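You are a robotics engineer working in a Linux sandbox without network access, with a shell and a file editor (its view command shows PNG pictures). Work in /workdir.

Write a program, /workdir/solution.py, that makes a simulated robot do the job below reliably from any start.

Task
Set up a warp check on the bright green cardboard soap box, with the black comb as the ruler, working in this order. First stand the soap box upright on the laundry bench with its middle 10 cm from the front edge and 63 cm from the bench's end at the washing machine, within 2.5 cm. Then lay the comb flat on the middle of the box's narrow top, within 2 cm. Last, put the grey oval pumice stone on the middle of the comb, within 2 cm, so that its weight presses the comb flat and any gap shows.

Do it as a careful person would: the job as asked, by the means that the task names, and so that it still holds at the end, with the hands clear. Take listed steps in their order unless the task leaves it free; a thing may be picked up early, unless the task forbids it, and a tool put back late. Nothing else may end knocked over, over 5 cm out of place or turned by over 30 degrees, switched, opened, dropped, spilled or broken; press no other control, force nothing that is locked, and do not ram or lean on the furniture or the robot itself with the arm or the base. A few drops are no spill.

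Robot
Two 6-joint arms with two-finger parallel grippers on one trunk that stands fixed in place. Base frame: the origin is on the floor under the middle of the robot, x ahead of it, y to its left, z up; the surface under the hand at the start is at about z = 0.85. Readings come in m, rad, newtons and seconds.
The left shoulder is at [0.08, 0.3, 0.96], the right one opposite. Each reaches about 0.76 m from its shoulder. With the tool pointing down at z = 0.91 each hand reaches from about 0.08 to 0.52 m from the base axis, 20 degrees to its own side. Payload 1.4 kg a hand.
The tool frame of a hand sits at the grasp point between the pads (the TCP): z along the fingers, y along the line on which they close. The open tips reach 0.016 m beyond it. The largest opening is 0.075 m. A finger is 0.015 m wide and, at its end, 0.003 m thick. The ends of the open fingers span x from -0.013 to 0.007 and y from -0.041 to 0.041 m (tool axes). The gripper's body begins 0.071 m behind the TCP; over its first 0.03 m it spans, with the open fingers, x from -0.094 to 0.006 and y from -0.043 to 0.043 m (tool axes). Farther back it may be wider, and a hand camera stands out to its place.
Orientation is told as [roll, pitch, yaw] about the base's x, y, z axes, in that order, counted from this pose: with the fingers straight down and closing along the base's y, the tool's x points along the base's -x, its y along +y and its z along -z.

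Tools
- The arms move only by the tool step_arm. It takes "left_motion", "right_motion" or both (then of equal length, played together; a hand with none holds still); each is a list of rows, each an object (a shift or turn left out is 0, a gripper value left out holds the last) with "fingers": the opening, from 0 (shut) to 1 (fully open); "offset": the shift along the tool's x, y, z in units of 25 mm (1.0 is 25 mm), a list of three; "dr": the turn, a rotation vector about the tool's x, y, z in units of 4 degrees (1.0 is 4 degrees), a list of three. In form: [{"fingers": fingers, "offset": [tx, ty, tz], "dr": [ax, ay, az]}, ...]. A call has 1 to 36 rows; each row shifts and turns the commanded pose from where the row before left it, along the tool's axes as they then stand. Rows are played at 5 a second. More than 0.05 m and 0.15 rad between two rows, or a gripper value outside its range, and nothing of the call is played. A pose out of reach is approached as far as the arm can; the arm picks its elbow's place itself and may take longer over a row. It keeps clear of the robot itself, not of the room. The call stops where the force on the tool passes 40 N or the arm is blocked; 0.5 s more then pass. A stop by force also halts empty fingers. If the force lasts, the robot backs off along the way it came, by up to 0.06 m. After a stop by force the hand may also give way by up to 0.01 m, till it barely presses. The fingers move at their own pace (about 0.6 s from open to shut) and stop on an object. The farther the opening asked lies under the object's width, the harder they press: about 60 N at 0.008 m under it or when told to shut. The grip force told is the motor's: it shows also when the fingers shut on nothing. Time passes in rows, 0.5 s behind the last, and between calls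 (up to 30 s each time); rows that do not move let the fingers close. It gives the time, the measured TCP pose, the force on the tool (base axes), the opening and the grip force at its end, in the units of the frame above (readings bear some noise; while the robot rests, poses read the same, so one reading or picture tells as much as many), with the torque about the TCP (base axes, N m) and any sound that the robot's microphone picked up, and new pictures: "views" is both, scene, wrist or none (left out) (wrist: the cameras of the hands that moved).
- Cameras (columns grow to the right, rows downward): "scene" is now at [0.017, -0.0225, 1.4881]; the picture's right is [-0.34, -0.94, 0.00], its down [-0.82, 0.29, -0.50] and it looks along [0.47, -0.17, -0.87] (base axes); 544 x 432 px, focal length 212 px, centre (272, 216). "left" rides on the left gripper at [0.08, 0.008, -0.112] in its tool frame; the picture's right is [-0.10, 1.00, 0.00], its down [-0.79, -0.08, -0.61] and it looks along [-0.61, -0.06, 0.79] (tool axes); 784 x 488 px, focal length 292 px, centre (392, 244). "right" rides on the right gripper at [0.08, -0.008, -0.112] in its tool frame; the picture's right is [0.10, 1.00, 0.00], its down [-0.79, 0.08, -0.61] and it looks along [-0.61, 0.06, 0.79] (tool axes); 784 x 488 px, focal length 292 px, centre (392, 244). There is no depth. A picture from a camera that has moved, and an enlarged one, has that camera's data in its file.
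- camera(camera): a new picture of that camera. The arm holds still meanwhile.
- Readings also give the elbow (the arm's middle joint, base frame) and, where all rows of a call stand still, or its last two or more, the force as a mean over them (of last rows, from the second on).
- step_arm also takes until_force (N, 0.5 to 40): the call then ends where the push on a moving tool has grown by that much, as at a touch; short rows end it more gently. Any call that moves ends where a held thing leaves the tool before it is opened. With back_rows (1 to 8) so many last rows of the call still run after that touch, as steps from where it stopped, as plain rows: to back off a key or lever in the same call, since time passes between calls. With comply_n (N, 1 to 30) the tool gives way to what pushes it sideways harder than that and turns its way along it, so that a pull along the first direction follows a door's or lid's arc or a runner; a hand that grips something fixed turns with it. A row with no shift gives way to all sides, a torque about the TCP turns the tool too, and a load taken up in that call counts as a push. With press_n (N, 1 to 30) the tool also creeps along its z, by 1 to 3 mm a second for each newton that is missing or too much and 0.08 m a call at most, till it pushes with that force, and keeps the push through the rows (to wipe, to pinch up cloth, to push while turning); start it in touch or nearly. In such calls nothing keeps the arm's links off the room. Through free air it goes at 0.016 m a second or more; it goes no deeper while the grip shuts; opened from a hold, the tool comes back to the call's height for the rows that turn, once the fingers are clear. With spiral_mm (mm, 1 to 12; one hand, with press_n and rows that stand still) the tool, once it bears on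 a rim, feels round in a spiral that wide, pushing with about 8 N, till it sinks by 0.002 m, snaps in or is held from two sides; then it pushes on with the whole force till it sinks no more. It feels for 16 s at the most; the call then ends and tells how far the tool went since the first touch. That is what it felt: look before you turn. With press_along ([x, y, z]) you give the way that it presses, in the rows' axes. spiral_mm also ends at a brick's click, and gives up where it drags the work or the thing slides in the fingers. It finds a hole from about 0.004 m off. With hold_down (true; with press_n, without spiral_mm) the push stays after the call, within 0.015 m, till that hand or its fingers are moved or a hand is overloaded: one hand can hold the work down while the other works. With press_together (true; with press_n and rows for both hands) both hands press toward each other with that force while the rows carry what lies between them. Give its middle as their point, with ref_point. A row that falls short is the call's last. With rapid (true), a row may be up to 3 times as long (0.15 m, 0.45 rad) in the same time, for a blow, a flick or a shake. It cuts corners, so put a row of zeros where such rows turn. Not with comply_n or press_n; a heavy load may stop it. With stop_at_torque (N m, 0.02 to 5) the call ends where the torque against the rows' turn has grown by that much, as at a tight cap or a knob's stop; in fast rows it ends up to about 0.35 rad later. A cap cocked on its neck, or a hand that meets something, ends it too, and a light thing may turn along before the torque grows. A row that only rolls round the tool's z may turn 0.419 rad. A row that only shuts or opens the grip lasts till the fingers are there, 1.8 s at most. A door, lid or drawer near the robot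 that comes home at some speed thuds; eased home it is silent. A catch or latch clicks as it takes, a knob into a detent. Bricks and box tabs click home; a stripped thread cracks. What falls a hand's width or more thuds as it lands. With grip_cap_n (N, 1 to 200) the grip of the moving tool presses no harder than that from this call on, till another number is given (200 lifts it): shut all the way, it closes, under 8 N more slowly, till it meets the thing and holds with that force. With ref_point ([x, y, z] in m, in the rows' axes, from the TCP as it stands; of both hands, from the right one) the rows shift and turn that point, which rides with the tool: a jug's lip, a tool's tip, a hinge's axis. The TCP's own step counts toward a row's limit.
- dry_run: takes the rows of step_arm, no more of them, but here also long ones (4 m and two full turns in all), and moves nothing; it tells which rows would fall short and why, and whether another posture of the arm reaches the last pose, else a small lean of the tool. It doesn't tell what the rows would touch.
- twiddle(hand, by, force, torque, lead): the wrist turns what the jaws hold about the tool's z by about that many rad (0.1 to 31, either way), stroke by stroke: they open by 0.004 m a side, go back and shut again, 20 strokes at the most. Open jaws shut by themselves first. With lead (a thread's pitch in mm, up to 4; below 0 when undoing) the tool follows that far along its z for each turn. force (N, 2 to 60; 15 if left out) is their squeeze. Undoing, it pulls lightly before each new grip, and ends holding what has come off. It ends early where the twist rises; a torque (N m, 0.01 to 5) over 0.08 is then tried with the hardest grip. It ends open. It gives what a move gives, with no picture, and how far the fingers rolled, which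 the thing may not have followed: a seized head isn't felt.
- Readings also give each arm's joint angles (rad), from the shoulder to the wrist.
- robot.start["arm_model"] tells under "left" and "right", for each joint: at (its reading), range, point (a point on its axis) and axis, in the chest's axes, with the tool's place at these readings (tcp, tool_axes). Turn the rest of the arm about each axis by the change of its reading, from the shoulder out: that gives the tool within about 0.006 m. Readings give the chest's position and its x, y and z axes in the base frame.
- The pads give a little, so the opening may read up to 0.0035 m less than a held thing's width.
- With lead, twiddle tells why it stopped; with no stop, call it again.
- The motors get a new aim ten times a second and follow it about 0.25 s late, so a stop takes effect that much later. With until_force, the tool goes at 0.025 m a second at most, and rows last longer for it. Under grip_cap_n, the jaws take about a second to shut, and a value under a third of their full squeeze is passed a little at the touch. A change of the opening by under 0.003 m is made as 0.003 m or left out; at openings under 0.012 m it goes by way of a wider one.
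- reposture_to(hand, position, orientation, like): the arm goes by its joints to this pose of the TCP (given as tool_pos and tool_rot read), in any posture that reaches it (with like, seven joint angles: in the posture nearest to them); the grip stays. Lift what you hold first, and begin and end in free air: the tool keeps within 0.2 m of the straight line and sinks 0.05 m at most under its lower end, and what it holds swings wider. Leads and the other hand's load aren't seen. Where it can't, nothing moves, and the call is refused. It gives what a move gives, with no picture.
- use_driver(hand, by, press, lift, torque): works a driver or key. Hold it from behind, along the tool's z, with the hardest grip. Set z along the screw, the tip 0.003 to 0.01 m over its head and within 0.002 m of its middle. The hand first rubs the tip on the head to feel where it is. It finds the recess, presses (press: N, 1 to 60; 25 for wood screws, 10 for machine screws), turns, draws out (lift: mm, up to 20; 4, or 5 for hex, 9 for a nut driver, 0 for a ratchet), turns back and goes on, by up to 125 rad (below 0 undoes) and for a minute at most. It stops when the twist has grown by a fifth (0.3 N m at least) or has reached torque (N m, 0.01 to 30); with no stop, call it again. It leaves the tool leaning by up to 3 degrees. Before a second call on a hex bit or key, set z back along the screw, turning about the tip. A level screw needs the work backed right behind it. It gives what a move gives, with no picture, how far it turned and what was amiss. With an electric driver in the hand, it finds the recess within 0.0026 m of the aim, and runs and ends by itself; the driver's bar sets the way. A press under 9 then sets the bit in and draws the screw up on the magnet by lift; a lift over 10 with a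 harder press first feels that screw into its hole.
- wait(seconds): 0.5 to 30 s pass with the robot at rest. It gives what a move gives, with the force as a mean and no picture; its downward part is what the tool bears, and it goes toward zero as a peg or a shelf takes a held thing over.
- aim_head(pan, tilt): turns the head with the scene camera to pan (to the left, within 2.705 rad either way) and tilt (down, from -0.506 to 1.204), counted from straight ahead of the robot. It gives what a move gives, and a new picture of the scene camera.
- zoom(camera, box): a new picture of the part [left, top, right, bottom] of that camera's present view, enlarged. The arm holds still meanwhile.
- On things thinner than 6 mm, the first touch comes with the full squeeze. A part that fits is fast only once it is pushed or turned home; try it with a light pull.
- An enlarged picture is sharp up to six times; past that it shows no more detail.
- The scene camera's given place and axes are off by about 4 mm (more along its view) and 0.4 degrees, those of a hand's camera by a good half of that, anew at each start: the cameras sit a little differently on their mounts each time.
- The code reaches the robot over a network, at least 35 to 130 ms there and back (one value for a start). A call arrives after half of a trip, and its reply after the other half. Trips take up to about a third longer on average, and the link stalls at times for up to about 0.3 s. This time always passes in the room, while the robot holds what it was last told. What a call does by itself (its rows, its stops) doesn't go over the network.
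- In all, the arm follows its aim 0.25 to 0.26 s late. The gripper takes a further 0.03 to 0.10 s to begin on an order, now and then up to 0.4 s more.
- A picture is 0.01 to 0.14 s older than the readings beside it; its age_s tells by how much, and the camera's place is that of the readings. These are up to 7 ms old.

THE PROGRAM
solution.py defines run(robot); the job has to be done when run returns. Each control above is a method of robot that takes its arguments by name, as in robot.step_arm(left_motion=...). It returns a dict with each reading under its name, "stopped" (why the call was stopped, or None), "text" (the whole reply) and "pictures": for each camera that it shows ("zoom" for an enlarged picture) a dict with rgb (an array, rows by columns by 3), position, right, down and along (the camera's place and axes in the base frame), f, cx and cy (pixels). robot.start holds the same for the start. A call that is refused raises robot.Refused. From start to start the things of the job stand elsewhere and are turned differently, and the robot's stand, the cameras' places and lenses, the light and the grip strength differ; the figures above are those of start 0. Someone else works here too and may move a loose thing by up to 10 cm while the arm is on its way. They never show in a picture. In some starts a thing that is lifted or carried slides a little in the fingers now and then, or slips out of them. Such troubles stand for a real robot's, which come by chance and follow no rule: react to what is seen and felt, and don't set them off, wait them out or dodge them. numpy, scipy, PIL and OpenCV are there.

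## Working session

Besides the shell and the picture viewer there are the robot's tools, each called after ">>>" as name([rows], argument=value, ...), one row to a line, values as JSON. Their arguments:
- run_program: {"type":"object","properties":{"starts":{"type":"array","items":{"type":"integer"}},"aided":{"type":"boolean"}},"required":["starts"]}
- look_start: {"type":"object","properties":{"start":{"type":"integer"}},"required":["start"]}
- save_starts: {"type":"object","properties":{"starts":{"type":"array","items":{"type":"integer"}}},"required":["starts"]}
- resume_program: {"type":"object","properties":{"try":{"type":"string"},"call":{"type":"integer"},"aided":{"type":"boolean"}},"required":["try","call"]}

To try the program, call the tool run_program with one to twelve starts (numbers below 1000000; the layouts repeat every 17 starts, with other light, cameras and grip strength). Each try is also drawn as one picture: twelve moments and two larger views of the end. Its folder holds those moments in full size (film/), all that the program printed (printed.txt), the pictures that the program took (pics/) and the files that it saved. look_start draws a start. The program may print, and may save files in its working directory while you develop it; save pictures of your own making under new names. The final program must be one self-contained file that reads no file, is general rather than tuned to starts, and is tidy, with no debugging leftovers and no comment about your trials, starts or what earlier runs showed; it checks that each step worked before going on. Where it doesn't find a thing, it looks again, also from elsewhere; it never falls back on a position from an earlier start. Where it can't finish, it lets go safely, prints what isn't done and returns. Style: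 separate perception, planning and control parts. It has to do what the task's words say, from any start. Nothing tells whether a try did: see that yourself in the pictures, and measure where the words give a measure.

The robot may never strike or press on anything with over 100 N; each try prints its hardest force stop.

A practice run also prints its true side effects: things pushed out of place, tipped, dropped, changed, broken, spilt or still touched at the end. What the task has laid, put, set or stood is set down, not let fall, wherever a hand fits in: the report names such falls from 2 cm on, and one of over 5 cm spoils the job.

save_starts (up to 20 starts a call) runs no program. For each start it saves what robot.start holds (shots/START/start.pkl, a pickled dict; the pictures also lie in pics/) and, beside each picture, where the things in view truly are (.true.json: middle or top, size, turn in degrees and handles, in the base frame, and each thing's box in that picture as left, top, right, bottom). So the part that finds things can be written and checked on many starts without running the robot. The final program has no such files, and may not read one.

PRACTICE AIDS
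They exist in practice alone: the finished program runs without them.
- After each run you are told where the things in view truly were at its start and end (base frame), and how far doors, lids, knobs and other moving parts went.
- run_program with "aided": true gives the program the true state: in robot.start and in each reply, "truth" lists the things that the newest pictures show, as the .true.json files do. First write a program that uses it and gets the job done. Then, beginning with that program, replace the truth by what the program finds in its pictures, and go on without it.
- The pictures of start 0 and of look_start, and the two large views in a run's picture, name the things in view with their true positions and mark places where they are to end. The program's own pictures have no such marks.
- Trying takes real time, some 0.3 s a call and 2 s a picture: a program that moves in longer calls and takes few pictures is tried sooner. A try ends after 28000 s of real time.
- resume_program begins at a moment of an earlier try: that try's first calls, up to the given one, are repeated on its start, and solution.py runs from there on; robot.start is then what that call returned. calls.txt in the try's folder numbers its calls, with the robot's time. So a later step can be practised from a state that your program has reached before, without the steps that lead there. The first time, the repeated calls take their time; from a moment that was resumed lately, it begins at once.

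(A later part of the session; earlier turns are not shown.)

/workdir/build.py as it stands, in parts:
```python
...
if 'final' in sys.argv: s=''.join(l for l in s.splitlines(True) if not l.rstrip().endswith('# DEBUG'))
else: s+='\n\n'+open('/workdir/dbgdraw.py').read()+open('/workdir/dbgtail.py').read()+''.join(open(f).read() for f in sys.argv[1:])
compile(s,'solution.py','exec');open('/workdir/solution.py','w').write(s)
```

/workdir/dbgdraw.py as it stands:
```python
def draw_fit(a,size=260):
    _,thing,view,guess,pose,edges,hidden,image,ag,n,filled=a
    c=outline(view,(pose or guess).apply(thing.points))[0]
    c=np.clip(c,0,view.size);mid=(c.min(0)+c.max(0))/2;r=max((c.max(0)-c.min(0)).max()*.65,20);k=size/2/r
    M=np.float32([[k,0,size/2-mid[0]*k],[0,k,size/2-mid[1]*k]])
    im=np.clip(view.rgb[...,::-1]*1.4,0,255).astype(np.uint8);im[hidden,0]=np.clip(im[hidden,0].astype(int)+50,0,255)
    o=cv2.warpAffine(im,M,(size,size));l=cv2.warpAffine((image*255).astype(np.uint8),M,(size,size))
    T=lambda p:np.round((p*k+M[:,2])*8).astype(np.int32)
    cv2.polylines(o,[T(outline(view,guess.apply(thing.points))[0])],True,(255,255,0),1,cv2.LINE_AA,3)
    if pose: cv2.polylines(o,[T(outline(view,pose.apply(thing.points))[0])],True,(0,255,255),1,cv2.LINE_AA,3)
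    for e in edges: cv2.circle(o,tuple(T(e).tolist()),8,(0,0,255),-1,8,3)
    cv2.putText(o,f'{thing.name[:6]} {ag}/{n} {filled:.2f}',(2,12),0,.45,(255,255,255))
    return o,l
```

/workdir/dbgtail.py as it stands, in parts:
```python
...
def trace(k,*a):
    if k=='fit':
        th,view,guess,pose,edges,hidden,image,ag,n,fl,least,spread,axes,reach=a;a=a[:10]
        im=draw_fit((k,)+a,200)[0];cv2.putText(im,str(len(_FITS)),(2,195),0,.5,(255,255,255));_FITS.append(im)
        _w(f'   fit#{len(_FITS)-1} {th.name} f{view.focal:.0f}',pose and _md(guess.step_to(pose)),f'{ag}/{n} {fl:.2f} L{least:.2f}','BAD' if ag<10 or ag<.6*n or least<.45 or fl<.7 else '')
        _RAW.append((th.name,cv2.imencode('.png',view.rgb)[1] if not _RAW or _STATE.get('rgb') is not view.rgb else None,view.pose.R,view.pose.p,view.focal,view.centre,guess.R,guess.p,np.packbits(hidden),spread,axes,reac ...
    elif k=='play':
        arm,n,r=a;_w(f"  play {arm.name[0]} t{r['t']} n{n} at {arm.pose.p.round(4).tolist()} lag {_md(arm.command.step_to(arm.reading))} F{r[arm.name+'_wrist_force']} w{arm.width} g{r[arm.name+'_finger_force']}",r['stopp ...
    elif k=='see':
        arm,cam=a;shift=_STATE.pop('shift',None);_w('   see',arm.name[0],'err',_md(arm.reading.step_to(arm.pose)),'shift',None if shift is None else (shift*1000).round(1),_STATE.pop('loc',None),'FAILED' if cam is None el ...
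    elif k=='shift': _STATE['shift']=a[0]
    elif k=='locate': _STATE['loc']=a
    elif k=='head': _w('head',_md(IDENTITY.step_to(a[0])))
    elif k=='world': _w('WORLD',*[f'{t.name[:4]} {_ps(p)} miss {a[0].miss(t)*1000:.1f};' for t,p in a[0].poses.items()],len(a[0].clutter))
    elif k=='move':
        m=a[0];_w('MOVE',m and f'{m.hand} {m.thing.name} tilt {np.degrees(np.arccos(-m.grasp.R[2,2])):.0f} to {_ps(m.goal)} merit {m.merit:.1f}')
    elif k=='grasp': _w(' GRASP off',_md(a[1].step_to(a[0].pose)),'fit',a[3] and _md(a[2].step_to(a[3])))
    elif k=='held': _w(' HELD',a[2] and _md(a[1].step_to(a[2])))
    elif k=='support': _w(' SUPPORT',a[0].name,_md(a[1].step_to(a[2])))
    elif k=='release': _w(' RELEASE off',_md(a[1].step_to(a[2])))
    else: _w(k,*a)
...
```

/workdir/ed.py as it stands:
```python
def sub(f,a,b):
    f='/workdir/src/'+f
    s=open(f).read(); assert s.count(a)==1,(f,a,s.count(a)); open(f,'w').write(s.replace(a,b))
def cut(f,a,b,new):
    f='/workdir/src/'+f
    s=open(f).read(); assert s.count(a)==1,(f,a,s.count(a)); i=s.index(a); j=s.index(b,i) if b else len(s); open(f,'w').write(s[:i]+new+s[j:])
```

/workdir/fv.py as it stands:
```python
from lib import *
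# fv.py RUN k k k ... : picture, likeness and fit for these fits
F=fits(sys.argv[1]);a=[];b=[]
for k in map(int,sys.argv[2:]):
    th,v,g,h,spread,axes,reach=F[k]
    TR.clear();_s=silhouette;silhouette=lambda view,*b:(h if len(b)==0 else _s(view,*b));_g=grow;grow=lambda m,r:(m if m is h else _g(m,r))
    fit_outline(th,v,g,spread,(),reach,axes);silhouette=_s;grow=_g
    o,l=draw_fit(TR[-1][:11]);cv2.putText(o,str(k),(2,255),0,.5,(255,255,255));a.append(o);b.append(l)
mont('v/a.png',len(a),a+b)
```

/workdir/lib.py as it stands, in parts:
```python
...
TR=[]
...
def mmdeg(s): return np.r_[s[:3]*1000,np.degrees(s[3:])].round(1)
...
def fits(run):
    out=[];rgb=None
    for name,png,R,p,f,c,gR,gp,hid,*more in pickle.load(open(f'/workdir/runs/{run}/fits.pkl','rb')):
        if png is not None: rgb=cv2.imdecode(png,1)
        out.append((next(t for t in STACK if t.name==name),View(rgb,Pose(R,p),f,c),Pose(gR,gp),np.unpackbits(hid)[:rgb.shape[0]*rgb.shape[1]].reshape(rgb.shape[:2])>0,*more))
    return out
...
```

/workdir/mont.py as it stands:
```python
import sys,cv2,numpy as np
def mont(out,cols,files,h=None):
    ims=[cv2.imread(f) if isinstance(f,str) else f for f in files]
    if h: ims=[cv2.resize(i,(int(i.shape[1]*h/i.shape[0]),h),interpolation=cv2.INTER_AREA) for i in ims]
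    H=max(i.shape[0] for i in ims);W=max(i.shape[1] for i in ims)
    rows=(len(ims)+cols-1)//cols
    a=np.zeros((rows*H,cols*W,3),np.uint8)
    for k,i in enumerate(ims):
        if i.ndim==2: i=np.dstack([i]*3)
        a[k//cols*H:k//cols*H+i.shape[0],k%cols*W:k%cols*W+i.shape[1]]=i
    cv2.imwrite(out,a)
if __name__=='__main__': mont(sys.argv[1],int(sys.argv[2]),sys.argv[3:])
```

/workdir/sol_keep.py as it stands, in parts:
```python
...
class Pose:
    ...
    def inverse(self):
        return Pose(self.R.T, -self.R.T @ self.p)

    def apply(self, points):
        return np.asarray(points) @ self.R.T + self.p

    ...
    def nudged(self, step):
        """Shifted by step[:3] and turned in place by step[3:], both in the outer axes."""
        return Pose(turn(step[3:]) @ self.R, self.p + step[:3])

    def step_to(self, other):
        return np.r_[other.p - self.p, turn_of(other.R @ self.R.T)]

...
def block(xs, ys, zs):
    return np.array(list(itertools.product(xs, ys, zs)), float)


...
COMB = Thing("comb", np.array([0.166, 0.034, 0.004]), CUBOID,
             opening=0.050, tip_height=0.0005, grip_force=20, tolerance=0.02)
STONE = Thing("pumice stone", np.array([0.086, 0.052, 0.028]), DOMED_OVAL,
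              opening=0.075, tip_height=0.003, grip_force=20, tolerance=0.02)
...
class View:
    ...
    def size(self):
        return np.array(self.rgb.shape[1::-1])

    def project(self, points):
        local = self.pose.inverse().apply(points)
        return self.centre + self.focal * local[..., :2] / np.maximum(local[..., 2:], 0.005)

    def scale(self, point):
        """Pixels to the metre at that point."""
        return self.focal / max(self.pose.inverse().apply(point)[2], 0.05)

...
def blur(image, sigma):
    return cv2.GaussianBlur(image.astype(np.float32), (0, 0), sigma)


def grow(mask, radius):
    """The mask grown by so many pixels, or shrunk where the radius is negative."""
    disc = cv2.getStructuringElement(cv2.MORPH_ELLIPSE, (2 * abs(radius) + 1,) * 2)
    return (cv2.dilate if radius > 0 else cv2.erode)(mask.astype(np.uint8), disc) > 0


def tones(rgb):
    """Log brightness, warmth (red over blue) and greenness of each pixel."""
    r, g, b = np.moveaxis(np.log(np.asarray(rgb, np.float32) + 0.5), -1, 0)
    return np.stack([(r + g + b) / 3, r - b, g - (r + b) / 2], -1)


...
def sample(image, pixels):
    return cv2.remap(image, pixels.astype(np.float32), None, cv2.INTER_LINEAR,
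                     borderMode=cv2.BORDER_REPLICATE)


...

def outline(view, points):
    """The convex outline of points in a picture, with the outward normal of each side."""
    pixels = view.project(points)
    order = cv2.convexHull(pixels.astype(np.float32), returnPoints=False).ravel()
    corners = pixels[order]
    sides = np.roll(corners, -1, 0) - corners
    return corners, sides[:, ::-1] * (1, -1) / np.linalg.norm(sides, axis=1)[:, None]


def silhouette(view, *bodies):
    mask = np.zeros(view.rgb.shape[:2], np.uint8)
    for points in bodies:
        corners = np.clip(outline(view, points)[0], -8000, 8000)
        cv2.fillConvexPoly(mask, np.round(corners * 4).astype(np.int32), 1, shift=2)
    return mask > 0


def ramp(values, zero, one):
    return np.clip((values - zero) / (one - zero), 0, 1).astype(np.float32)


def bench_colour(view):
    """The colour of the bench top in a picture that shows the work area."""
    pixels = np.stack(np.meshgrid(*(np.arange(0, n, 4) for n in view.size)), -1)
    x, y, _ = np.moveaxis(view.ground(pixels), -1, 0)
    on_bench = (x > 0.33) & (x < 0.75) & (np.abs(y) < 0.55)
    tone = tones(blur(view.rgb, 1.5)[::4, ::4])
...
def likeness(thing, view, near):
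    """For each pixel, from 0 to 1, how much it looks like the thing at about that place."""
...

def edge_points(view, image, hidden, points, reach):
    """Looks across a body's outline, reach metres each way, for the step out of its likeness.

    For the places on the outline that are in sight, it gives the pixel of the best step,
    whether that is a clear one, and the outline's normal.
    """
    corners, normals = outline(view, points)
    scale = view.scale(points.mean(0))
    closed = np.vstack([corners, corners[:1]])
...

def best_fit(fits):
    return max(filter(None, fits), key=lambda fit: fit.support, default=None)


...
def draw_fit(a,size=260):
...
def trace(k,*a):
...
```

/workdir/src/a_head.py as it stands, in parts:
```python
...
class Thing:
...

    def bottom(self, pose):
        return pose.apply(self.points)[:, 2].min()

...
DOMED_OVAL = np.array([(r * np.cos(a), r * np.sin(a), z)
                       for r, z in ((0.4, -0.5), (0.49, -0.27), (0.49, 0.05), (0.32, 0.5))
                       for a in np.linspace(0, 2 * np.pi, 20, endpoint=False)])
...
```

```bash
cd /workdir && cp sol_keep.py solution.py && python3 - <<'EOF'
from ed import *
f='c_things.py'
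sub(f,'''def outline(view, points):
    """The convex outline of points in a picture, with the outward normal of each side."""
    pixels = view.project(points)
    order = cv2.convexHull(pixels.astype(np.float32), returnPoints=False).ravel()
    corners = pixels[order]
    sides = np.roll(corners, -1, 0) - corners
    return corners, sides[:, ::-1] * (1, -1) / np.linalg.norm(sides, axis=1)[:, None]
''','''def outline(view, points):
    """A convex body's outline: its pixels, the outward normal of each side, its body points."""
    pixels = view.project(points)
    order = cv2.convexHull(pixels.astype(np.float32), returnPoints=False).ravel()
    sides = pixels[np.roll(order, -1)] - pixels[order]
    normals = sides[:, ::-1] * (1, -1) / np.linalg.norm(sides, axis=1)[:, None]
    return pixels[order], normals, points[order]


def stations(view, points, count):
    """Points of a convex body spread evenly along its outline, with the outline's normals."""
    pixels, normals, corners = outline(view, points)
    lengths = np.r_[0, np.linalg.norm(np.roll(pixels, -1, 0) - pixels, axis=1).cumsum()]
    marks = (np.arange(count) + 0.5) * lengths[-1] / count
    sides = np.searchsorted(lengths, marks) - 1
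    ends = np.stack([sides, (sides + 1) % len(corners)])
    weights = np.abs(lengths[[sides + 1, sides]] - marks)
    weights *= np.array([view.scale(corner) for corner in corners])[ends]
    return (corners[ends] * (weights / weights.sum(0))[..., None]).sum(0), normals[sides]


def outside_by(view, points, pixels):
    """How many pixels each of these lies outside a body's outline."""
    corners, normals, _ = outline(view, points)
    return (pixels @ normals.T - (corners * normals).sum(1)).max(1)
''')
cut(f,'def edge_points(','def best_fit(','''class Edges:
    """How much each place of a picture looks like the rim of a thing that lies about at pose.

    covers are the corner points of the bodies that may hide it.
    """

    def __init__(self, thing, view, pose, covers):
        self.view = view
        points = pose.apply(thing.points)
        self.per_mm = max(1.0, view.scale(pose.p) * 0.001)
        self.hidden = grow(silhouette(view, *covers), 3)
        self.blind = np.float32(grow(self.hidden, round(2 * self.per_mm)))
        self.blind[[0, -1]] = self.blind[:, [0, -1]] = 1
        self.image = likeness(thing, view, max(points, key=view.scale) if thing is COMB else pose.p)
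        sigma = 0.8 * self.per_mm
        self.slope = np.dstack(np.gradient(blur(self.image, sigma))[::-1]) * sigma * 5
        self.contrast = np.zeros_like(self.slope)
        if thing is STONE:
            # Its colour fades in the shade, but its rim stays a sharp step in brightness.
            self.slope *= 0.5
            self.contrast = np.dstack(np.gradient(tones(blur(view.rgb, 1.3))[..., 0])[::-1]) / 0.04

    def strength(self, pixels, normals):
        """About 1 or more on a clear rim with these normals, and whether it is in sight."""
        slope, contrast = ((sample(image, pixels) * normals).sum(-1)
                           for image in (self.slope, self.contrast))
        return np.maximum(-slope, 0) + np.abs(contrast), sample(self.blind, pixels) == 0

    def scores(self, points, shifts):
        """How well the outline of a body lies on rims, for each of these shifts of the body."""
        places, normals = stations(self.view, points, 72)
        pixels = self.view.project(places + shifts[:, None])
        on, in_sight = self.strength(pixels, normals)
        inside, _ = self.strength(pixels - 3 * self.per_mm * normals, normals)
        gains = (np.tanh(on) - 0.4 * np.tanh(inside)) * in_sight
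        return gains.sum(1) / (in_sight.sum(1) + 8)

    def nearest(self, points, millimetres):
        """Where the outline is in sight: the rim's pixel, whether it is clear, and the normal."""
        places, normals = stations(self.view, points, 120)
        places = self.view.project(places)
        offsets = np.linspace(-1, 1, 25)
        steps = (offsets * millimetres * self.per_mm)[:, None] * normals[:, None]
        along = normals[:, None, ::-1] * (1, -1) * self.per_mm
        profiles = np.mean([self.strength(places[:, None] + steps + side * along,
                                          normals[:, None])[0] for side in (-1, 0, 1)], axis=0)
        peaks = profiles == ndimage.maximum_filter1d(profiles, 3)
        peaks[:, [0, -1]] = False
        ranks = np.tanh(profiles) * peaks * (1 - 0.5 * offsets ** 2)
        rows, best = np.arange(len(places)), ranks.argmax(1)
        in_sight = sample(self.blind, places[None])[0] == 0
        edges = places + steps[rows, best]
        return edges[in_sight], ranks[rows, best][in_sight] > 0.3, normals[in_sight]


# How far a guess may be off: three shifts and three turns.
RESTING = np.array([0.015, 0.015, 0, 0, 0, 0.2])
JUST_TAKEN = np.array([0.002, 0.001, 0.002, 0.02, 0.02, 0.05])
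SLIDING = np.array([0.018, 0, 0.021, 0, 0.45, 0])

Fit = namedtuple("Fit", "pose support")


def scan(thing, edges, guess, free):
    """The best pose on a raster round the guess; free holds two shifts and a turn, at most."""
    sweeps = np.linalg.norm(free[:3], axis=0) + np.linalg.norm(free[3:], axis=0) * thing.size[0] / 3
    first, second, turns = (np.linspace(-1, 1, 2 * round(sweep / 0.0016) + 1) for sweep in sweeps)
    amounts = block(first, second, [0])
    shifts = amounts @ free[:3].T
    scores = np.array([edges.scores(guess.nudged(free[:, 2] * amount).apply(thing.points), shifts)
                       - 0.06 * np.sqrt((amounts ** 2).sum(1) + amount ** 2) for amount in turns])
    row, column = np.unravel_index(scores.argmax(), scores.shape)
    return amounts[column] + (0, 0, turns[row])


def fit_outline(thing, view, guess, spread, covers, axes=np.eye(3)):
    """The thing's Fit near a guess, from its outline; None if the picture doesn't show it.

    spread tells how far the guess may be shifted along the axes and turned about them.
    """
    edges = Edges(thing, view, guess, covers)
    free = np.kron(np.eye(2), axes) @ np.diag(spread)[:, spread > 0]
    amounts = scan(thing, edges, guess, free) if free.shape[1] == 3 else np.zeros(free.shape[1])

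    def body(values):
        return guess.nudged(free @ values).apply(thing.points)

    def misfit(values, pixels):
        return np.r_[outside_by(view, body(values), pixels) / edges.per_mm, 2 * values]

    for millimetres in (4, 3, 2.5):
        pixels, clear, normals = edges.nearest(body(amounts), millimetres)
        if clear.sum() < 10:
            trace("fit", thing, view, guess, None, pixels[clear], edges.hidden, edges.image, 0, len(pixels), 0, 0, spread, axes, covers)  # DEBUG
            return None
        amounts = least_squares(misfit, amounts, loss="cauchy", args=(pixels[clear],)).x
    agrees = clear & (np.abs(outside_by(view, body(amounts), pixels)) < 1.8 * edges.per_mm)
    # The share of the outline that agrees, on the sides where it is least.
    least = linalg.eigvalsh(*(n.T @ n + np.eye(2) for n in (normals[agrees], normals)))[0]
    inside = silhouette(view, body(amounts)) & ~edges.hidden
    filled = edges.image[inside].sum() / max(inside.sum(), 1)
    pose = guess.nudged(free @ amounts)
    trace("fit", thing, view, guess, pose, pixels[clear], edges.hidden, edges.image, agrees.sum(), len(pixels), filled, least, spread, axes, covers)  # DEBUG
    if agrees.mean() < 0.6 or least < 0.45 or filled < (0.35 if thing is STONE else 0.6):
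        return None
    return Fit(pose, agrees.mean() * (1 + filled))


''')
EOF
python3 - <<'EOF'
s=open('/workdir/lib.py').read()
s+='''
def refit(F,k,guess=None,spread=None):
    global silhouette,grow
    th,v,g,h,sp,axes,cov=F[k];TR.clear()
    sp=sp if spread is None else spread
    if sp[1]==0: sp=SLIDING
    if sp[0]==.02: sp=RESTING
    if not isinstance(cov,float): r=fit_outline(th,v,guess or g,sp,cov,axes);return r,TR[-1]
    _s,_g=silhouette,grow;tag=h.copy()
    silhouette=lambda view,*b:(tag if len(b)==0 else _s(view,*b));grow=lambda m,r:(h if m is tag else _g(m,r))
    try: r=fit_outline(th,v,guess or g,sp,(),axes)
    finally: silhouette,grow=_s,_g
    return r,TR[-1]
def line(t): return f'{t[8]}/{t[9]} f{t[10]:.2f} L{t[11]:.2f}'
'''
open('/workdir/lib.py','w').write(s)
open('/workdir/fv.py','w').write('''from lib import *
F=fits(sys.argv[1]);a=[];b=[]
for k in map(int,sys.argv[2:]):
    r,t=refit(F,k);o,l=draw_fit(t[:11]);cv2.putText(o,str(k),(2,255),0,.5,(255,255,255));a.append(o);b.append(l)
mont('v/a.png',len(a),a+b)
''')
EOF
cat > t12.py <<'EOF'
from lib import *
# in-hand consistency: every sliding picture refitted from the first guess of its carry, and from perturbed ones
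rng=np.random.default_rng(0);ims=[]
for run in sys.argv[1:]:
    F=fits(run);seen=None;ref=None
    for k,(th,v,g,h,sp,axes,cov) in enumerate(F):
        if th is not STONE: continue
        if sp[0]==.002:
            r,t=refit(F,k);ref=v.pose.inverse()@(t[4] or g);print(run,k,'TAKEN',mmdeg(g.step_to(t[4] or g)),line(t));ims.append(draw_fit(t[:11],200)[0])
        elif sp[1]==0 and v.rgb is not seen:
            seen=v.rgb;g0=v.pose@ref;o=[]
            for j in range(3):
                d=np.r_[rng.uniform(-.008,.008),0,-.014,0,rng.uniform(-.2,.2),0]*(j>0)
                t0=time.time();r,t=refit(F,k,g0.nudged(np.kron(np.eye(2),axes)@d));s=np.kron(np.eye(2),axes.T)@g0.step_to(t[4] or g0)
                o.append(f'{mmdeg(s)[[0,2,4]]} '+(line(t) if j==0 else '')+('' if r else ' BAD'))
                if j==0: ims.append(draw_fit(t[:11],200)[0])
            print('  ',k,*o)
print(time.time()-t0);mont('v/a.png',8,ims[:40])
EOF
python3 t12.py 007_start2 007_start3 007_start5
```

```text
007_start2 51 TAKEN [-1.   0.2  1.3  0.1  1.6  0. ] 86/86 f0.68 L1.00
   52 [ 0.7 -1.1  0.1] 85/85 f0.82 L1.00 [ 0.6 -0.9 -0. ]  [ 0.9 -1.4  0.4] 
   55 [ 0.4 -0.3 -0.5] 85/85 f0.38 L1.00 [ 0.5 -0.5 -0.2]  [ 0.4 -0.4 -0.4] 
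   61 [ 0.4  0.1 -0.9] 85/85 f0.40 L1.00 [ 0.4  0.2 -0.9]  [ 0.4  0.1 -0.9] 
   67 [ 0.1 -0.  -1.3] 85/85 f0.22 L1.00 BAD [ 0.4 -0.7 -0.6]  BAD [ 0.1 -0.  -1.2]  BAD
   73 [-0.1  0.1 -2.1] 85/85 f0.22 L1.00 BAD [-0.1 -0.  -2.1]  BAD [-0.1 -0.1 -2.1]  BAD
   79 [ 0.3 -0.4 -0.8] 85/85 f0.21 L1.00 BAD [-0.   0.  -1.2]  BAD [ 0.1 -0.1 -1.1]  BAD
007_start3 43 TAKEN [-0.2  0.5  0.8  0.  -0.4  0.3] 79/82 f0.78 L0.96
   44 [ 2.2  0.3 11.1] 79/82 f0.71 L0.93 [ 2.4  0.1 11.3]  [ 2.   0.6 11. ] 
   45 [ 5.2  4.1 10.5] 87/90 f0.88 L0.94 [ 5.1  4.4 10.5]  [ 5.3  4.1 10.5] 
   46 [ 5.2  4.1 10.5] 85/89 f0.88 L0.92 [ 5.2  4.2 10.5]  [ 5.2  4.2 10.5] 
   47 [ 5.1  4.3 10.3] 89/90 f0.91 L0.98 [ 5.1  4.3 10.4]  [ 5.1  4.4 10.3] 
   48 [ 4.7  4.9 10.2] 86/90 f0.91 L0.92 [ 4.8  4.9 10.3]  [ 4.9  4.7 10.4] 
   49 [ 4.   5.8 11.7] 86/89 f0.88 L0.93 [ 4.   5.8 11.7]  [ 3.9  6.  11.6] 
007_start3 58 TAKEN [-0.2 -0.2  0.7 -0.  -0.5 -0. ] 85/85 f0.87 L1.00
   59 [ 0.5 -1.   0.7] 85/85 f0.85 L1.00 [ 0.5 -1.   0.7]  [ 0.5 -1.   0.7] 
   61 [ 0.2  0.1 -0.7] 85/85 f0.84 L1.00 [ 0.2  0.  -0.6]  [ 0.3 -0.1 -0.6] 
   62 [ 0.5 -0.7 -0.8] 85/85 f0.82 L1.00 [ 0.6 -0.7 -0.7]  [ 0.5 -0.6 -0.8] 
   63 [-4.7  0.7  8.8] 79/81 f0.83 L0.94 [-4.7  0.7  8.8]  [ 0.7 -0.9 -0.3] 
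   64 [ 0.5 -0.5 -0.8] 85/85 f0.81 L1.00 [ 0.5 -0.5 -0.8]  [ 0.5 -0.5 -0.8] 
   65 [ 0.4  0.  -0.9] 86/86 f0.79 L1.00 [ 0.4 -0.1 -0.8]  [-1.2 -2.5 14.7] 
007_start5 43 TAKEN [ 0.   0.2  0.8  0.  -0.4  0.1] 78/81 f0.84 L0.94
   44 [ 0.7 -0.9  0.5] 82/82 f0.74 L1.00 [ 0.7 -1.   0.6]  [-5.8  2.5  8.2] 
   45 [ 0.6 -0.9  0.6] 80/80 f0.81 L1.00 [ 0.5 -0.7  0.5]  [ 0.5 -0.7  0.4] 
   46 [ 0.5 -0.7  0.5] 81/81 f0.82 L1.00 [ 0.6 -0.8  0.7]  [ 0.5 -0.8  0.6] 
   47 [ 0.6 -0.8  0.3] 82/82 f0.85 L1.00 [ 0.6 -0.8  0.3]  [ 0.7 -1.   0.4] 
   48 [ 0.5 -0.6 -0. ] 80/80 f0.85 L1.00 [ 0.5 -0.7  0.1]  [ 0.4 -0.6  0.1] 
   49 [-1.8 -2.5  4.3] 76/77 f0.87 L0.97 [-1.5 -2.7  4.6]  [-1.5 -2.7  4.6] 
007_start5 57 TAKEN [-0.2  0.3  0.6 -0.3 -0.6  1. ] 87/87 f0.84 L1.00
   58 [ 0.1 -0.4 -0.1] 86/86 f0.84 L1.00 [ 0.1 -0.4 -0. ]  [-3.2 -1.  10.3] 
   60 [ 0.1  0.2 -1.3] 85/87 f0.80 L0.96 [-2.5 -1.7 11.6]  [-2.4 -1.8 11.7] 
   61 [-0.1  0.5 -1.5] 87/87 f0.77 L1.00 [-0.1  0.5 -1.5]  [-1.8 -2.2 12.6] 
   62 [-1.8 -2.5 12.9] 81/82 f0.82 L0.97 [-3.2 -1.  10.4]  [-1.8 -2.5 12.8] 
   63 [ 0.2  0.  -1.2] 87/87 f0.77 L1.00 [-1.7 -2.5 13.1]  [-1.7 -2.4 13. ] 
   64 [-3.5 -0.5 10.1] 80/81 f0.78 L0.96 [-2.2 -1.8 12.1]  [-1.6 -2.4 13.3] 
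0.12648487091064453
```

View /workdir/v/a.png

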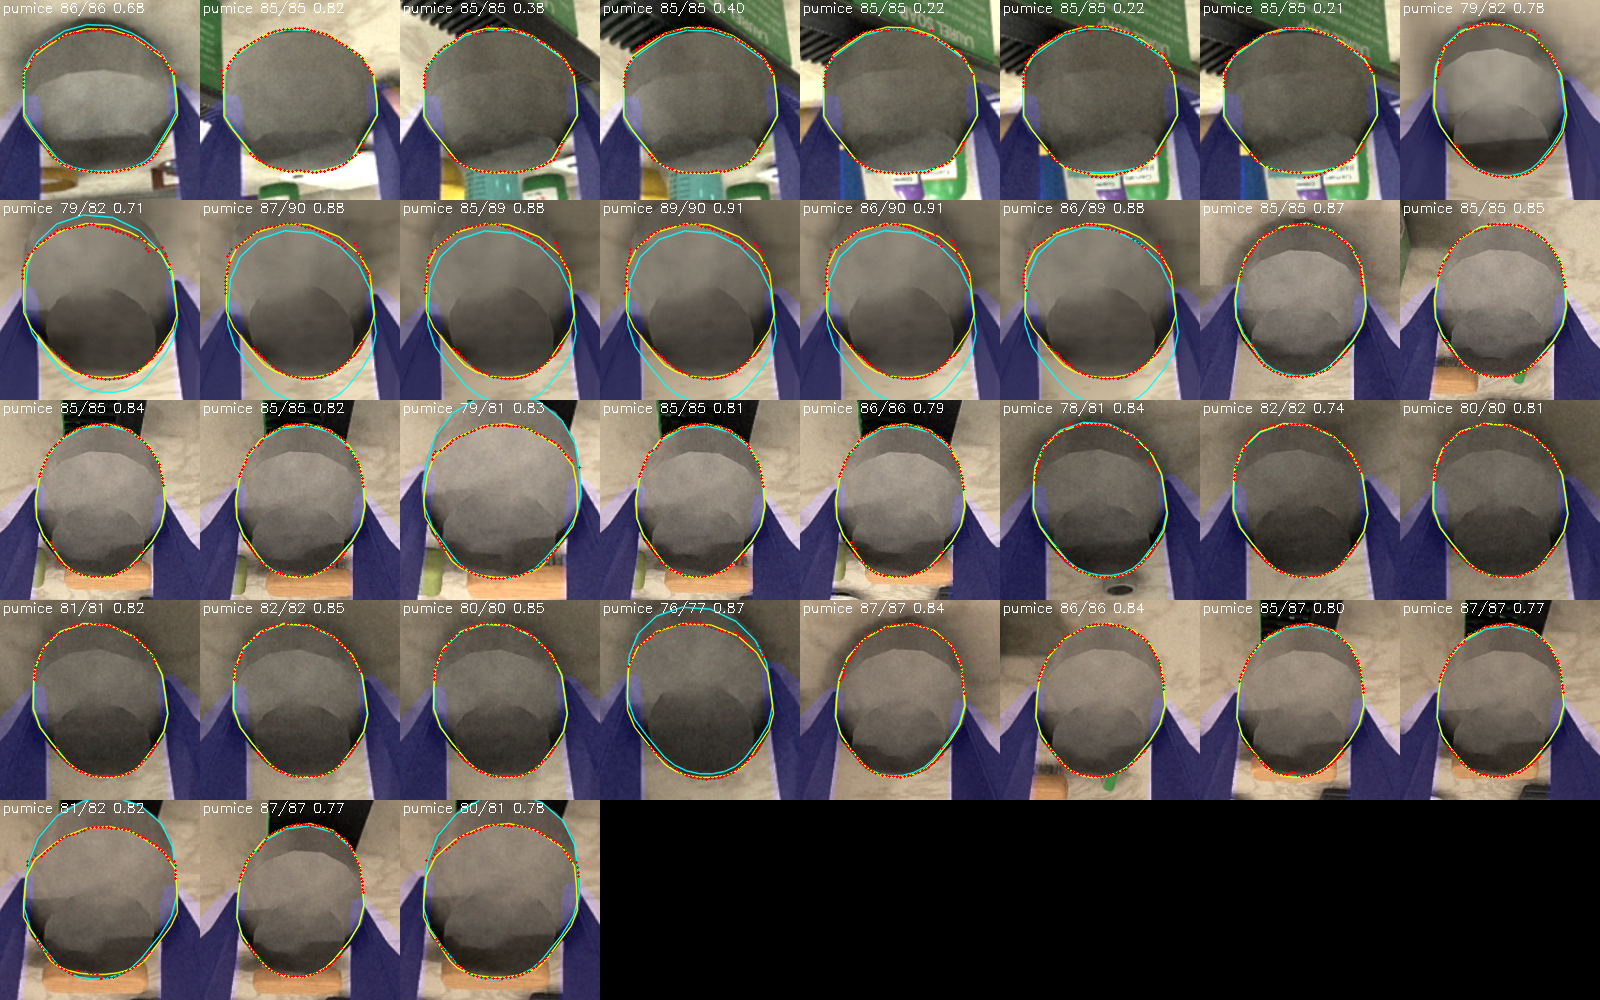

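```bash
cd /workdir && cat > t13.py <<'EOF'
from lib import *
ims=[]
for run,k in (('007_start2',51),('007_start3',58),('007_start5',57),('007_start3',40),('007_start5',0),('007_start3',43)):
    F=fits(run);r,t=refit(F,k);v=t[2];p=t[4]
    c=outline(v,p.apply(STONE.points))[0];mid=(c.min(0)+c.max(0))/2;kk=500/(np.ptp(c,axis=0).max()*1.15)
    M=np.float32([[kk,0,250-mid[0]*kk],[0,kk,250-mid[1]*kk]])
    g=np.log(blur(v.rgb.mean(-1),.9));g=np.clip((g-blur(g,8))*500+128,0,255).astype(np.uint8)
    o=cv2.cvtColor(cv2.warpAffine(g,M,(500,500),flags=cv2.INTER_CUBIC),cv2.COLOR_GRAY2BGR)
    for j,ring in enumerate(STONE.points.reshape(4,20,3)):
        for q in v.project(p.apply(ring))*kk+M[:,2]: cv2.circle(o,tuple(int(x) for x in q),2,[(255,0,0),(0,255,0),(0,0,255),(0,255,255)][j],-1)
    ims.append(o)
mont('v/a.png',3,ims)
EOF
python3 t13.py
```

```text
(no output)
```

View /workdir/v/a.png

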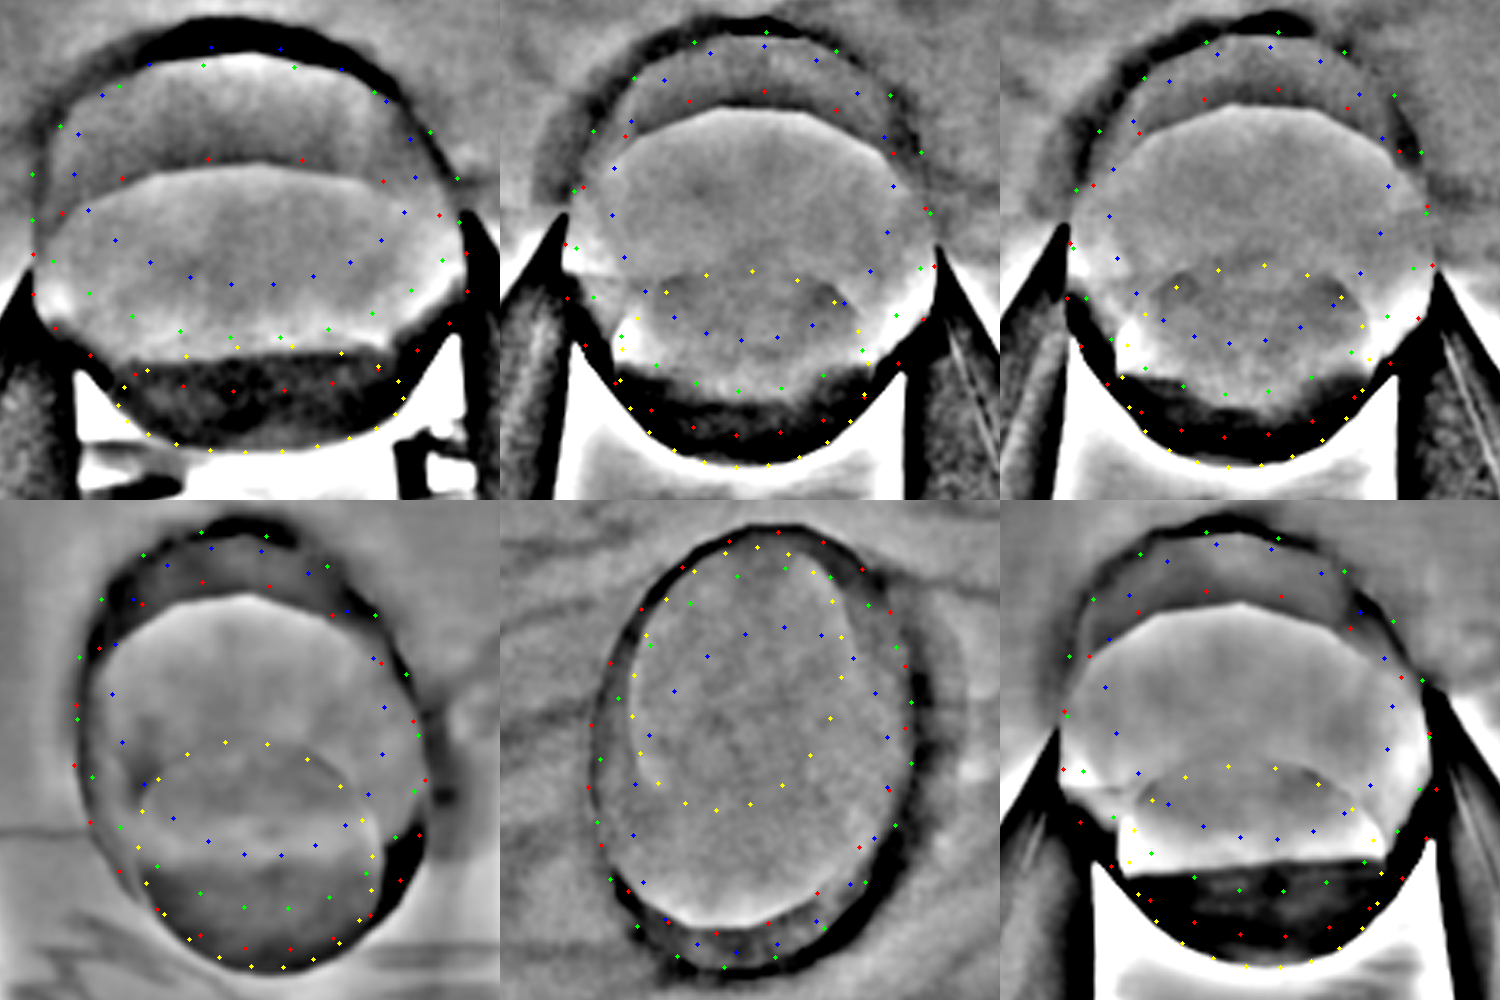

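```bash
cd /workdir && cat > t14.py <<'EOF'
from lib import *
data=[]
for run in ('007_start2','007_start3','007_start4','007_start5'):
    F=fits(run);seen=None
    for k,(th,v,g,h,sp,axes,cov) in enumerate(F):
        if th is STONE and sp[2]==0 and v.rgb is not seen and g.p[2]<.87:
            seen=v.rgb;r,t=refit(F,k)
            if r and t[8]>.85*t[9] and (v.focal<300 or k<3):
                E=Edges(STONE,v,r.pose,());E.hidden=h;E.blind=np.maximum(E.blind,np.float32(grow(h,5)));data.append((v,r.pose,E))
print(len(data))
def shape(q,cap=False):
    rings=((q[0],-.5),(q[4],q[5]),(q[1],q[2]),(q[3],.5))[2*cap:]
    return np.array([(r*np.cos(a),r*np.sin(a),z) for r,z in rings for a in np.linspace(0,2*np.pi,20,endpoint=False)])*STONE.size
q=np.array([.44,.49,.12,.32,.47,-.25]);x=np.zeros((len(data),3))
def P(i,x): return data[i][1].nudged(np.array([x[0],x[1],0,0,0,x[2]*20]))
for it in range(4):
    obs=[]
    for i,(v,p,E) in enumerate(data):
        obs.append([(lambda e:e[0][e[1]])(E.nearest(P(i,x[i]).apply(shape(q,c)),3 if it<2 else 2)) for c in (0,1)])
    def res(z):
        q=z[:6];x=z[6:].reshape(-1,3)
        return np.concatenate([outside_by(v,P(i,x[i]).apply(shape(q,c)),obs[i][c])/E.per_mm for i,(v,p,E) in enumerate(data) for c in (0,1)]+[x.ravel()*500])
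    z=least_squares(res,np.r_[q,x.ravel()],loss='cauchy',f_scale=.5,x_scale=np.r_[[.02]*6,[.001]*x.size],max_nfev=8).x;q=z[:6];x=z[6:].reshape(-1,3)
    print(q.round(3),np.median(abs(res(z))).round(3),(x.mean(0)*1000).round(1))
EOF
timeout 550 python3 t14.py
```

```text
33
[ 0.439  0.496  0.121  0.338  0.467 -0.39 ] 0.217 [-0.1  0.   0.5]
[ 0.434  0.496  0.123  0.338  0.477 -0.338] 0.236 [-0.2  0.1  0.4]
[ 0.43   0.496  0.124  0.338  0.483 -0.303] 0.187 [-0.2  0.1  0.3]
[ 0.429  0.496  0.123  0.338  0.489 -0.279] 0.179 [-0.2  0.1  0.3]
```

```bash
cd /workdir && python3 - <<'EOF'
from ed import *
f='a_head.py'
sub(f,"((0.4, -0.5), (0.49, -0.27), (0.49, 0.05), (0.32, 0.5))","((0.43, -0.5), (0.49, -0.27), (0.496, 0.12), (0.34, 0.5))")
sub(f,'''    def bottom(self, pose):''','''    def rims(self, pose):
        """The bodies whose outlines show: the whole thing, and the dome of a domed one."""
        points = pose.apply(self.points)
        return [points, points[self.shape[:, 2] > 0]] if self.shape is DOMED_OVAL else [points]

    def bottom(self, pose):''')
f='c_things.py'
cut(f,'def scan(','def best_fit(','''def scan(thing, edges, guess, free):
    """The best amounts, on a raster, of the two shifts and the turn that are free."""
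    sweeps = np.linalg.norm(free[:3], axis=0) + np.linalg.norm(free[3:], axis=0) * thing.size[0] / 3
    first, second, turns = (np.linspace(-1, 1, 2 * round(sweep / 0.0016) + 1) for sweep in sweeps)
    amounts = block(first, second, [0])
    scores = []
    for amount in turns:
        rims = thing.rims(guess.nudged(free[:, 2] * amount))
        scores.append(np.mean([edges.scores(rim, amounts @ free[:3].T) for rim in rims], axis=0)
                      - 0.06 * np.sqrt((amounts ** 2).sum(1) + amount ** 2))
    row, column = np.unravel_index(np.argmax(scores), np.shape(scores))
    return amounts[column] + (0, 0, turns[row])


def fit_outline(thing, view, guess, spread, covers, axes=np.eye(3)):
    """The thing's Fit near a guess, from its outline; None if the picture doesn't show it.

    spread tells how far the guess may be shifted along the axes and turned about them.
    """
    edges = Edges(thing, view, guess, covers)
    free = np.kron(np.eye(2), axes) @ np.diag(spread)[:, spread > 0]
    amounts = scan(thing, edges, guess, free) if free.shape[1] == 3 else np.zeros(free.shape[1])

    def rims(values):
        return thing.rims(guess.nudged(free @ values))

    def misfit(values, found):
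        return np.concatenate([2 * values] + [outside_by(view, rim, pixels[clear]) / edges.per_mm
                                              for rim, (pixels, clear, _) in zip(rims(values), found)])

    for millimetres in (3.5, 2.5, 2.5):
        found = [edges.nearest(rim, millimetres) for rim in rims(amounts)]
        amounts = least_squares(misfit, amounts, loss="cauchy", f_scale=0.7, args=(found,)).x
    pose = guess.nudged(free @ amounts)
    (pixels, clear, normals), body = found[0], rims(amounts)[0]
    agrees = clear & (np.abs(outside_by(view, body, pixels)) < 1.8 * edges.per_mm)
    share = agrees.sum() / max(len(agrees), 16)
    # The same share, on the sides of the outline where it is least.
    least = linalg.eigvalsh(*(n.T @ n + np.eye(2) for n in (normals[agrees], normals)))[0]
    inside = silhouette(view, body) & ~edges.hidden
    filled = edges.image[inside].sum() / max(inside.sum(), 1)
    good = share > 0.6 and least > 0.45 and filled > 0.6
    if thing is STONE:
        good = share > 0.75 and least > 0.6 and (filled > 0.35 or spread is SLIDING)
    trace("fit", thing, view, guess, pose, pixels[clear], edges.hidden, edges.image, agrees.sum(), len(pixels), filled, least, spread, axes, covers, good)  # DEBUG
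    return Fit(pose, share * (1 + filled)) if good else None


''')
s=open('dbgtail.py').read()
s=s.replace("spread,axes,reach=a;","spread,axes,reach,good=a;").replace("'BAD' if ag<10 or ag<.6*n or least<.45 or fl<.7 else ''","'' if good else 'BAD'")
open('dbgtail.py','w').write(s)
EOF
python3 t12.py 007_start2 007_start3 007_start5 | cut -c1-110
cat > t15.py <<'EOF'
from lib import *
# all resting fits: new vs old
import re
for run in sys.argv[1:]:
    F=fits(run);old={int(m[1]):m[2] for m in re.finditer(r'fit#(\d+) .*? f\d+ (.*)',open(f'runs/{run}/log.txt').read())}
    o=[]
    for k,(th,v,g,h,sp,axes,cov) in enumerate(F):
        if sp[2]==0 and sp[0]>.01:
            r,t=refit(F,k);was='BAD' not in old[k]
            if bool(r)!=was or r and (t[8]<.8*t[9] or t[10]<.7): print(run,k,th.name,f'f{v.focal:.0f}',mmdeg(g.step_to(t[4]))[[0,1,5]],line(t),'OK' if r else 'BAD','| old',old[k])
EOF
python3 t15.py 007_start2 007_start3 007_start4 007_start5 | cut -c1-160
```

```text
007_start2 51 TAKEN [-0.3  0.1  0.3  0.4  0.8 -0.3] 80/85 f0.64 L0.89
   52 [-3.   2.8 -0.1] 78/84 f0.83 L0.81 [-4.1  4.8 -2. ]  [-3.9  4.5 -1.9] 
   55 [-0.8  0.7 -0.3] 84/85 f0.37 L0.98 [  3.4   1.5 -10.3]  [-0.9  0.8 -0.3] 
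   61 [ 0.2 -0.3  0.3] 83/84 f0.38 L0.98 [  2.6   2.8 -11. ]  [ 0.3 -0.3  0.4] 
   67 [-0.6  0.5 -0.9] 83/84 f0.22 L0.97 [-0.7  0.6 -0.9]  [-0.7  0.6 -0.9] 
   73 [-0.3 -0.1 -0.5] 83/85 f0.22 L0.97 [  2.6   1.2 -11.4]  [  1.5   3.1 -12.4] 
   79 [-0.4  0.1  0. ] 81/85 f0.21 L0.93 [  2.2   1.4 -11.8]  [  1.9   1.8 -12. ] 
007_start3 43 TAKEN [ 0.6  0.2 -0.2  0.8  0.2  0.1] 77/80 f0.77 L0.93
   44 [4.9 1.9 0.8] 84/84 f0.73 L1.00 [4.9 1.9 0.8]  [4.9 1.9 0.9] 
   45 [ 7.   7.1 -0.2] 92/93 f0.87 L0.98 [ 6.9  7.1 -0.2]  [ 6.9  7.1 -0.2] 
   46 [ 6.5  7.7 -0.7] 92/92 f0.88 L1.00 [ 6.4  7.8 -0.7]  [ 6.5  7.8 -0.7] 
   47 [ 6.7  7.5 -0.6] 91/91 f0.91 L1.00 [ 6.6  7.6 -0.7]  [ 6.6  7.7 -0.7] 
   48 [ 6.8  7.3 -0.2] 88/92 f0.90 L0.92 [ 6.8  7.3 -0.2]  [ 6.8  7.3 -0.2] 
   49 [6.4 7.8 1.3] 88/91 f0.89 L0.93 [6.4 7.9 1.3]  [6.5 7.6 1.4] 
007_start3 58 TAKEN [ 0.4 -0.2 -0.1 -0.   0.3 -0.1] 84/84 f0.86 L1.00
   59 [ 0.3 -0.5  0.4] 85/85 f0.84 L1.00 [ 0.4 -0.6  0.4]  [ 0.4 -0.6  0.4] 
   61 [ 1.  -1.2  0.7] 83/83 f0.83 L1.00 [ 1.  -1.3  0.7]  [ 1.  -1.3  0.7] 
   62 [ 0.9 -1.3  0.6] 83/83 f0.81 L1.00 [ 1.  -1.4  0.7]  [ 1.  -1.4  0.6] 
   63 [ 1.2 -1.6  0.9] 83/83 f0.81 L1.00 [ 1.2 -1.6  0.9]  [ 1.2 -1.7  0.9] 
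   64 [ 1.  -1.3  0.6] 83/83 f0.80 L1.00 [ 1.1 -1.4  0.7]  [ 1.1 -1.4  0.7] 
   65 [ 1.1 -1.3  0.8] 83/83 f0.79 L1.00 [ 1.  -1.3  0.8]  [ 1.1 -1.3  0.8] 
007_start5 43 TAKEN [ 1.6 -0.2 -0.7 -0.3 -0.   0.3] 79/79 f0.84 L1.00
   44 [ 0.6 -0.6  0.5] 80/80 f0.74 L1.00 [ 0.7 -0.7  0.5]  [ 0.7 -0.8  0.6] 
   45 [ 0.7 -0.8  0.5] 80/80 f0.81 L1.00 [ 0.7 -0.8  0.5]  [ 0.7 -0.8  0.6] 
   46 [ 0.4 -0.5  0.4] 80/80 f0.82 L1.00 [ 0.5 -0.5  0.4]  [ 0.5 -0.5  0.4] 
   47 [ 0.7 -0.9  0.5] 80/80 f0.85 L1.00 [ 0.8 -0.9  0.5]  [ 0.8 -1.   0.6] 
   48 [ 0.8 -0.9  0.4] 79/80 f0.84 L0.98 [ 0.8 -1.   0.4]  [ 0.8 -0.9  0.4] 
   49 [ 0.9 -1.2 -5.4] 79/80 f0.85 L0.97 [ 0.8 -1.1 -5.5]  [ 0.9 -1.2 -5.4] 
007_start5 57 TAKEN [ 0.3  0.5 -0.3  0.3  0.3  1.5] 86/86 f0.84 L1.00
   58 [ 0.1 -0.3  0.2] 85/85 f0.84 L1.00 [ 0.1 -0.2  0.2]  [ 0.1 -0.3  0.2] 
   60 [ 0.6 -0.6  0.6] 86/86 f0.80 L1.00 [ 0.5 -0.5  0.6]  [ 0.6 -0.6  0.6] 
   61 [ 0.6 -0.7  0.5] 85/85 f0.77 L1.00 [ 0.5 -0.6  0.4]  [ 0.6 -0.7  0.5] 
   62 [ 0.7 -0.9  0.5] 85/85 f0.77 L1.00 [ 0.7 -0.9  0.5]  [ 0.7 -0.9  0.5] 
   63 [ 0.8 -1.1  0.6] 85/85 f0.77 L1.00 [ 0.8 -1.1  0.5]  [ 0.8 -1.1  0.6] 
   64 [ 0.7 -0.9  0.6] 85/85 f0.76 L1.00 [ 0.7 -0.9  0.6]  [ 0.7 -0.9  0.6] 
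0.24594974517822266
007_start2 1 pumice stone f1046 [-0.5 -3.5 -3.6] 91/120 f0.71 L0.64 OK | old -0.4 -2.3 0.0 / 0.0 0.0 -2.3 68/120 0.75 L0.51 BAD
007_start2 34 soap box f1222 [-0.5 -2.8 -2.7] 29/37 f0.61 L0.76 OK | old 0.2 -0.6 0.0 / 0.0 0.0 0.3 27/42 0.78 L0.60 
007_start2 35 pumice stone f292 [-0.7 -0.9 -0.2] 117/120 f0.66 L0.95 OK | old -1.1 -1.3 0.0 / 0.0 0.0 -1.5 90/120 0.76 L0.63 
007_start2 40 pumice stone f1083 [-1.1 -3.  -4.2] 86/120 f0.68 L0.61 BAD | old 0.2 -2.1 0.0 / 0.0 0.0 -5.6 72/120 0.75 L0.52 
007_start2 41 pumice stone f1212 [ -4.9   5.6 -10.5] 60/120 f0.57 L0.48 BAD | old 4.8 0.9 0.0 / 0.0 0.0 87.1 115/120 0.90 L0.93 
007_start2 44 soap box f1212 [-0.5 -2.2 -3. ] 29/37 f0.60 L0.76 OK | old -0.1 0.0 0.0 / 0.0 0.0 0.2 27/42 0.78 L0.60 
007_start2 48 pumice stone f292 [0.1 0.4 0.7] 116/120 f0.62 L0.93 OK | old 1.7 0.3 0.0 / 0.0 0.0 2.8 103/120 0.70 L0.77 BAD
007_start2 87 soap box f1212 [0.4 0.2 0.1] 14/15 f0.62 L0.93 OK | old -0.5 -1.0 0.0 / 0.0 0.0 -2.3 14/14 0.82 L1.00 
007_start3 37 soap box f1284 [ 7.6 -3.2  1.6] 26/49 f0.42 L0.47 BAD | old 0.0 -0.5 0.0 / 0.0 0.0 0.2 24/39 0.78 L0.58 
007_start3 52 soap box f1284 [-0.5 -2.3 -3. ] 27/43 f0.49 L0.64 BAD | old 0.0 -0.0 0.0 / 0.0 0.0 0.0 24/39 0.77 L0.58 
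007_start3 60 comb f292 [0.  0.7 1.2] 74/104 f0.90 L0.65 OK | old -0.1 0.5 0.0 / 0.0 0.0 0.9 73/95 0.88 L0.76 
007_start3 68 soap box f1284 [-0.5 -2.2 -3.2] 28/28 f0.65 L1.00 OK | old -1.0 -2.2 0.0 / 0.0 0.0 -3.8 27/27 0.89 L1.00 
007_start4 5 comb f292 [ 9.  -0.6  0.1] 87/120 f0.76 L0.06 BAD | old 26.2 -0.5 0.0 / 0.0 0.0 0.0 111/120 0.92 L0.75 
007_start4 39 soap box f1235 [ 0.1 -0.4  0.3] 29/44 f0.72 L0.60 OK | old 0.2 -0.7 0.0 / 0.0 0.0 0.3 29/44 0.81 L0.60 
007_start5 2 pumice stone f1267 [-1.4 -2.7 -0.4] 92/120 f0.75 L0.66 OK | old 0.0 -2.6 0.0 / 0.0 0.0 2.3 66/120 0.77 L0.52 BAD
007_start5 37 soap box f1279 [ 9.1 -3.3  1. ] 27/37 f0.57 L0.59 BAD | old 0.1 -0.5 0.0 / 0.0 0.0 0.4 27/42 0.79 L0.60 
007_start5 52 soap box f1267 [ 9.8 -2.9  0.5] 27/37 f0.56 L0.59 BAD | old 0.1 0.0 0.0 / 0.0 0.0 -0.1 27/42 0.78 L0.60 
007_start5 59 comb f292 [0.  0.6 1.2] 81/106 f0.91 L0.74 OK | old 0.0 0.5 0.0 / 0.0 0.0 1.0 87/107 0.90 L0.80 
```

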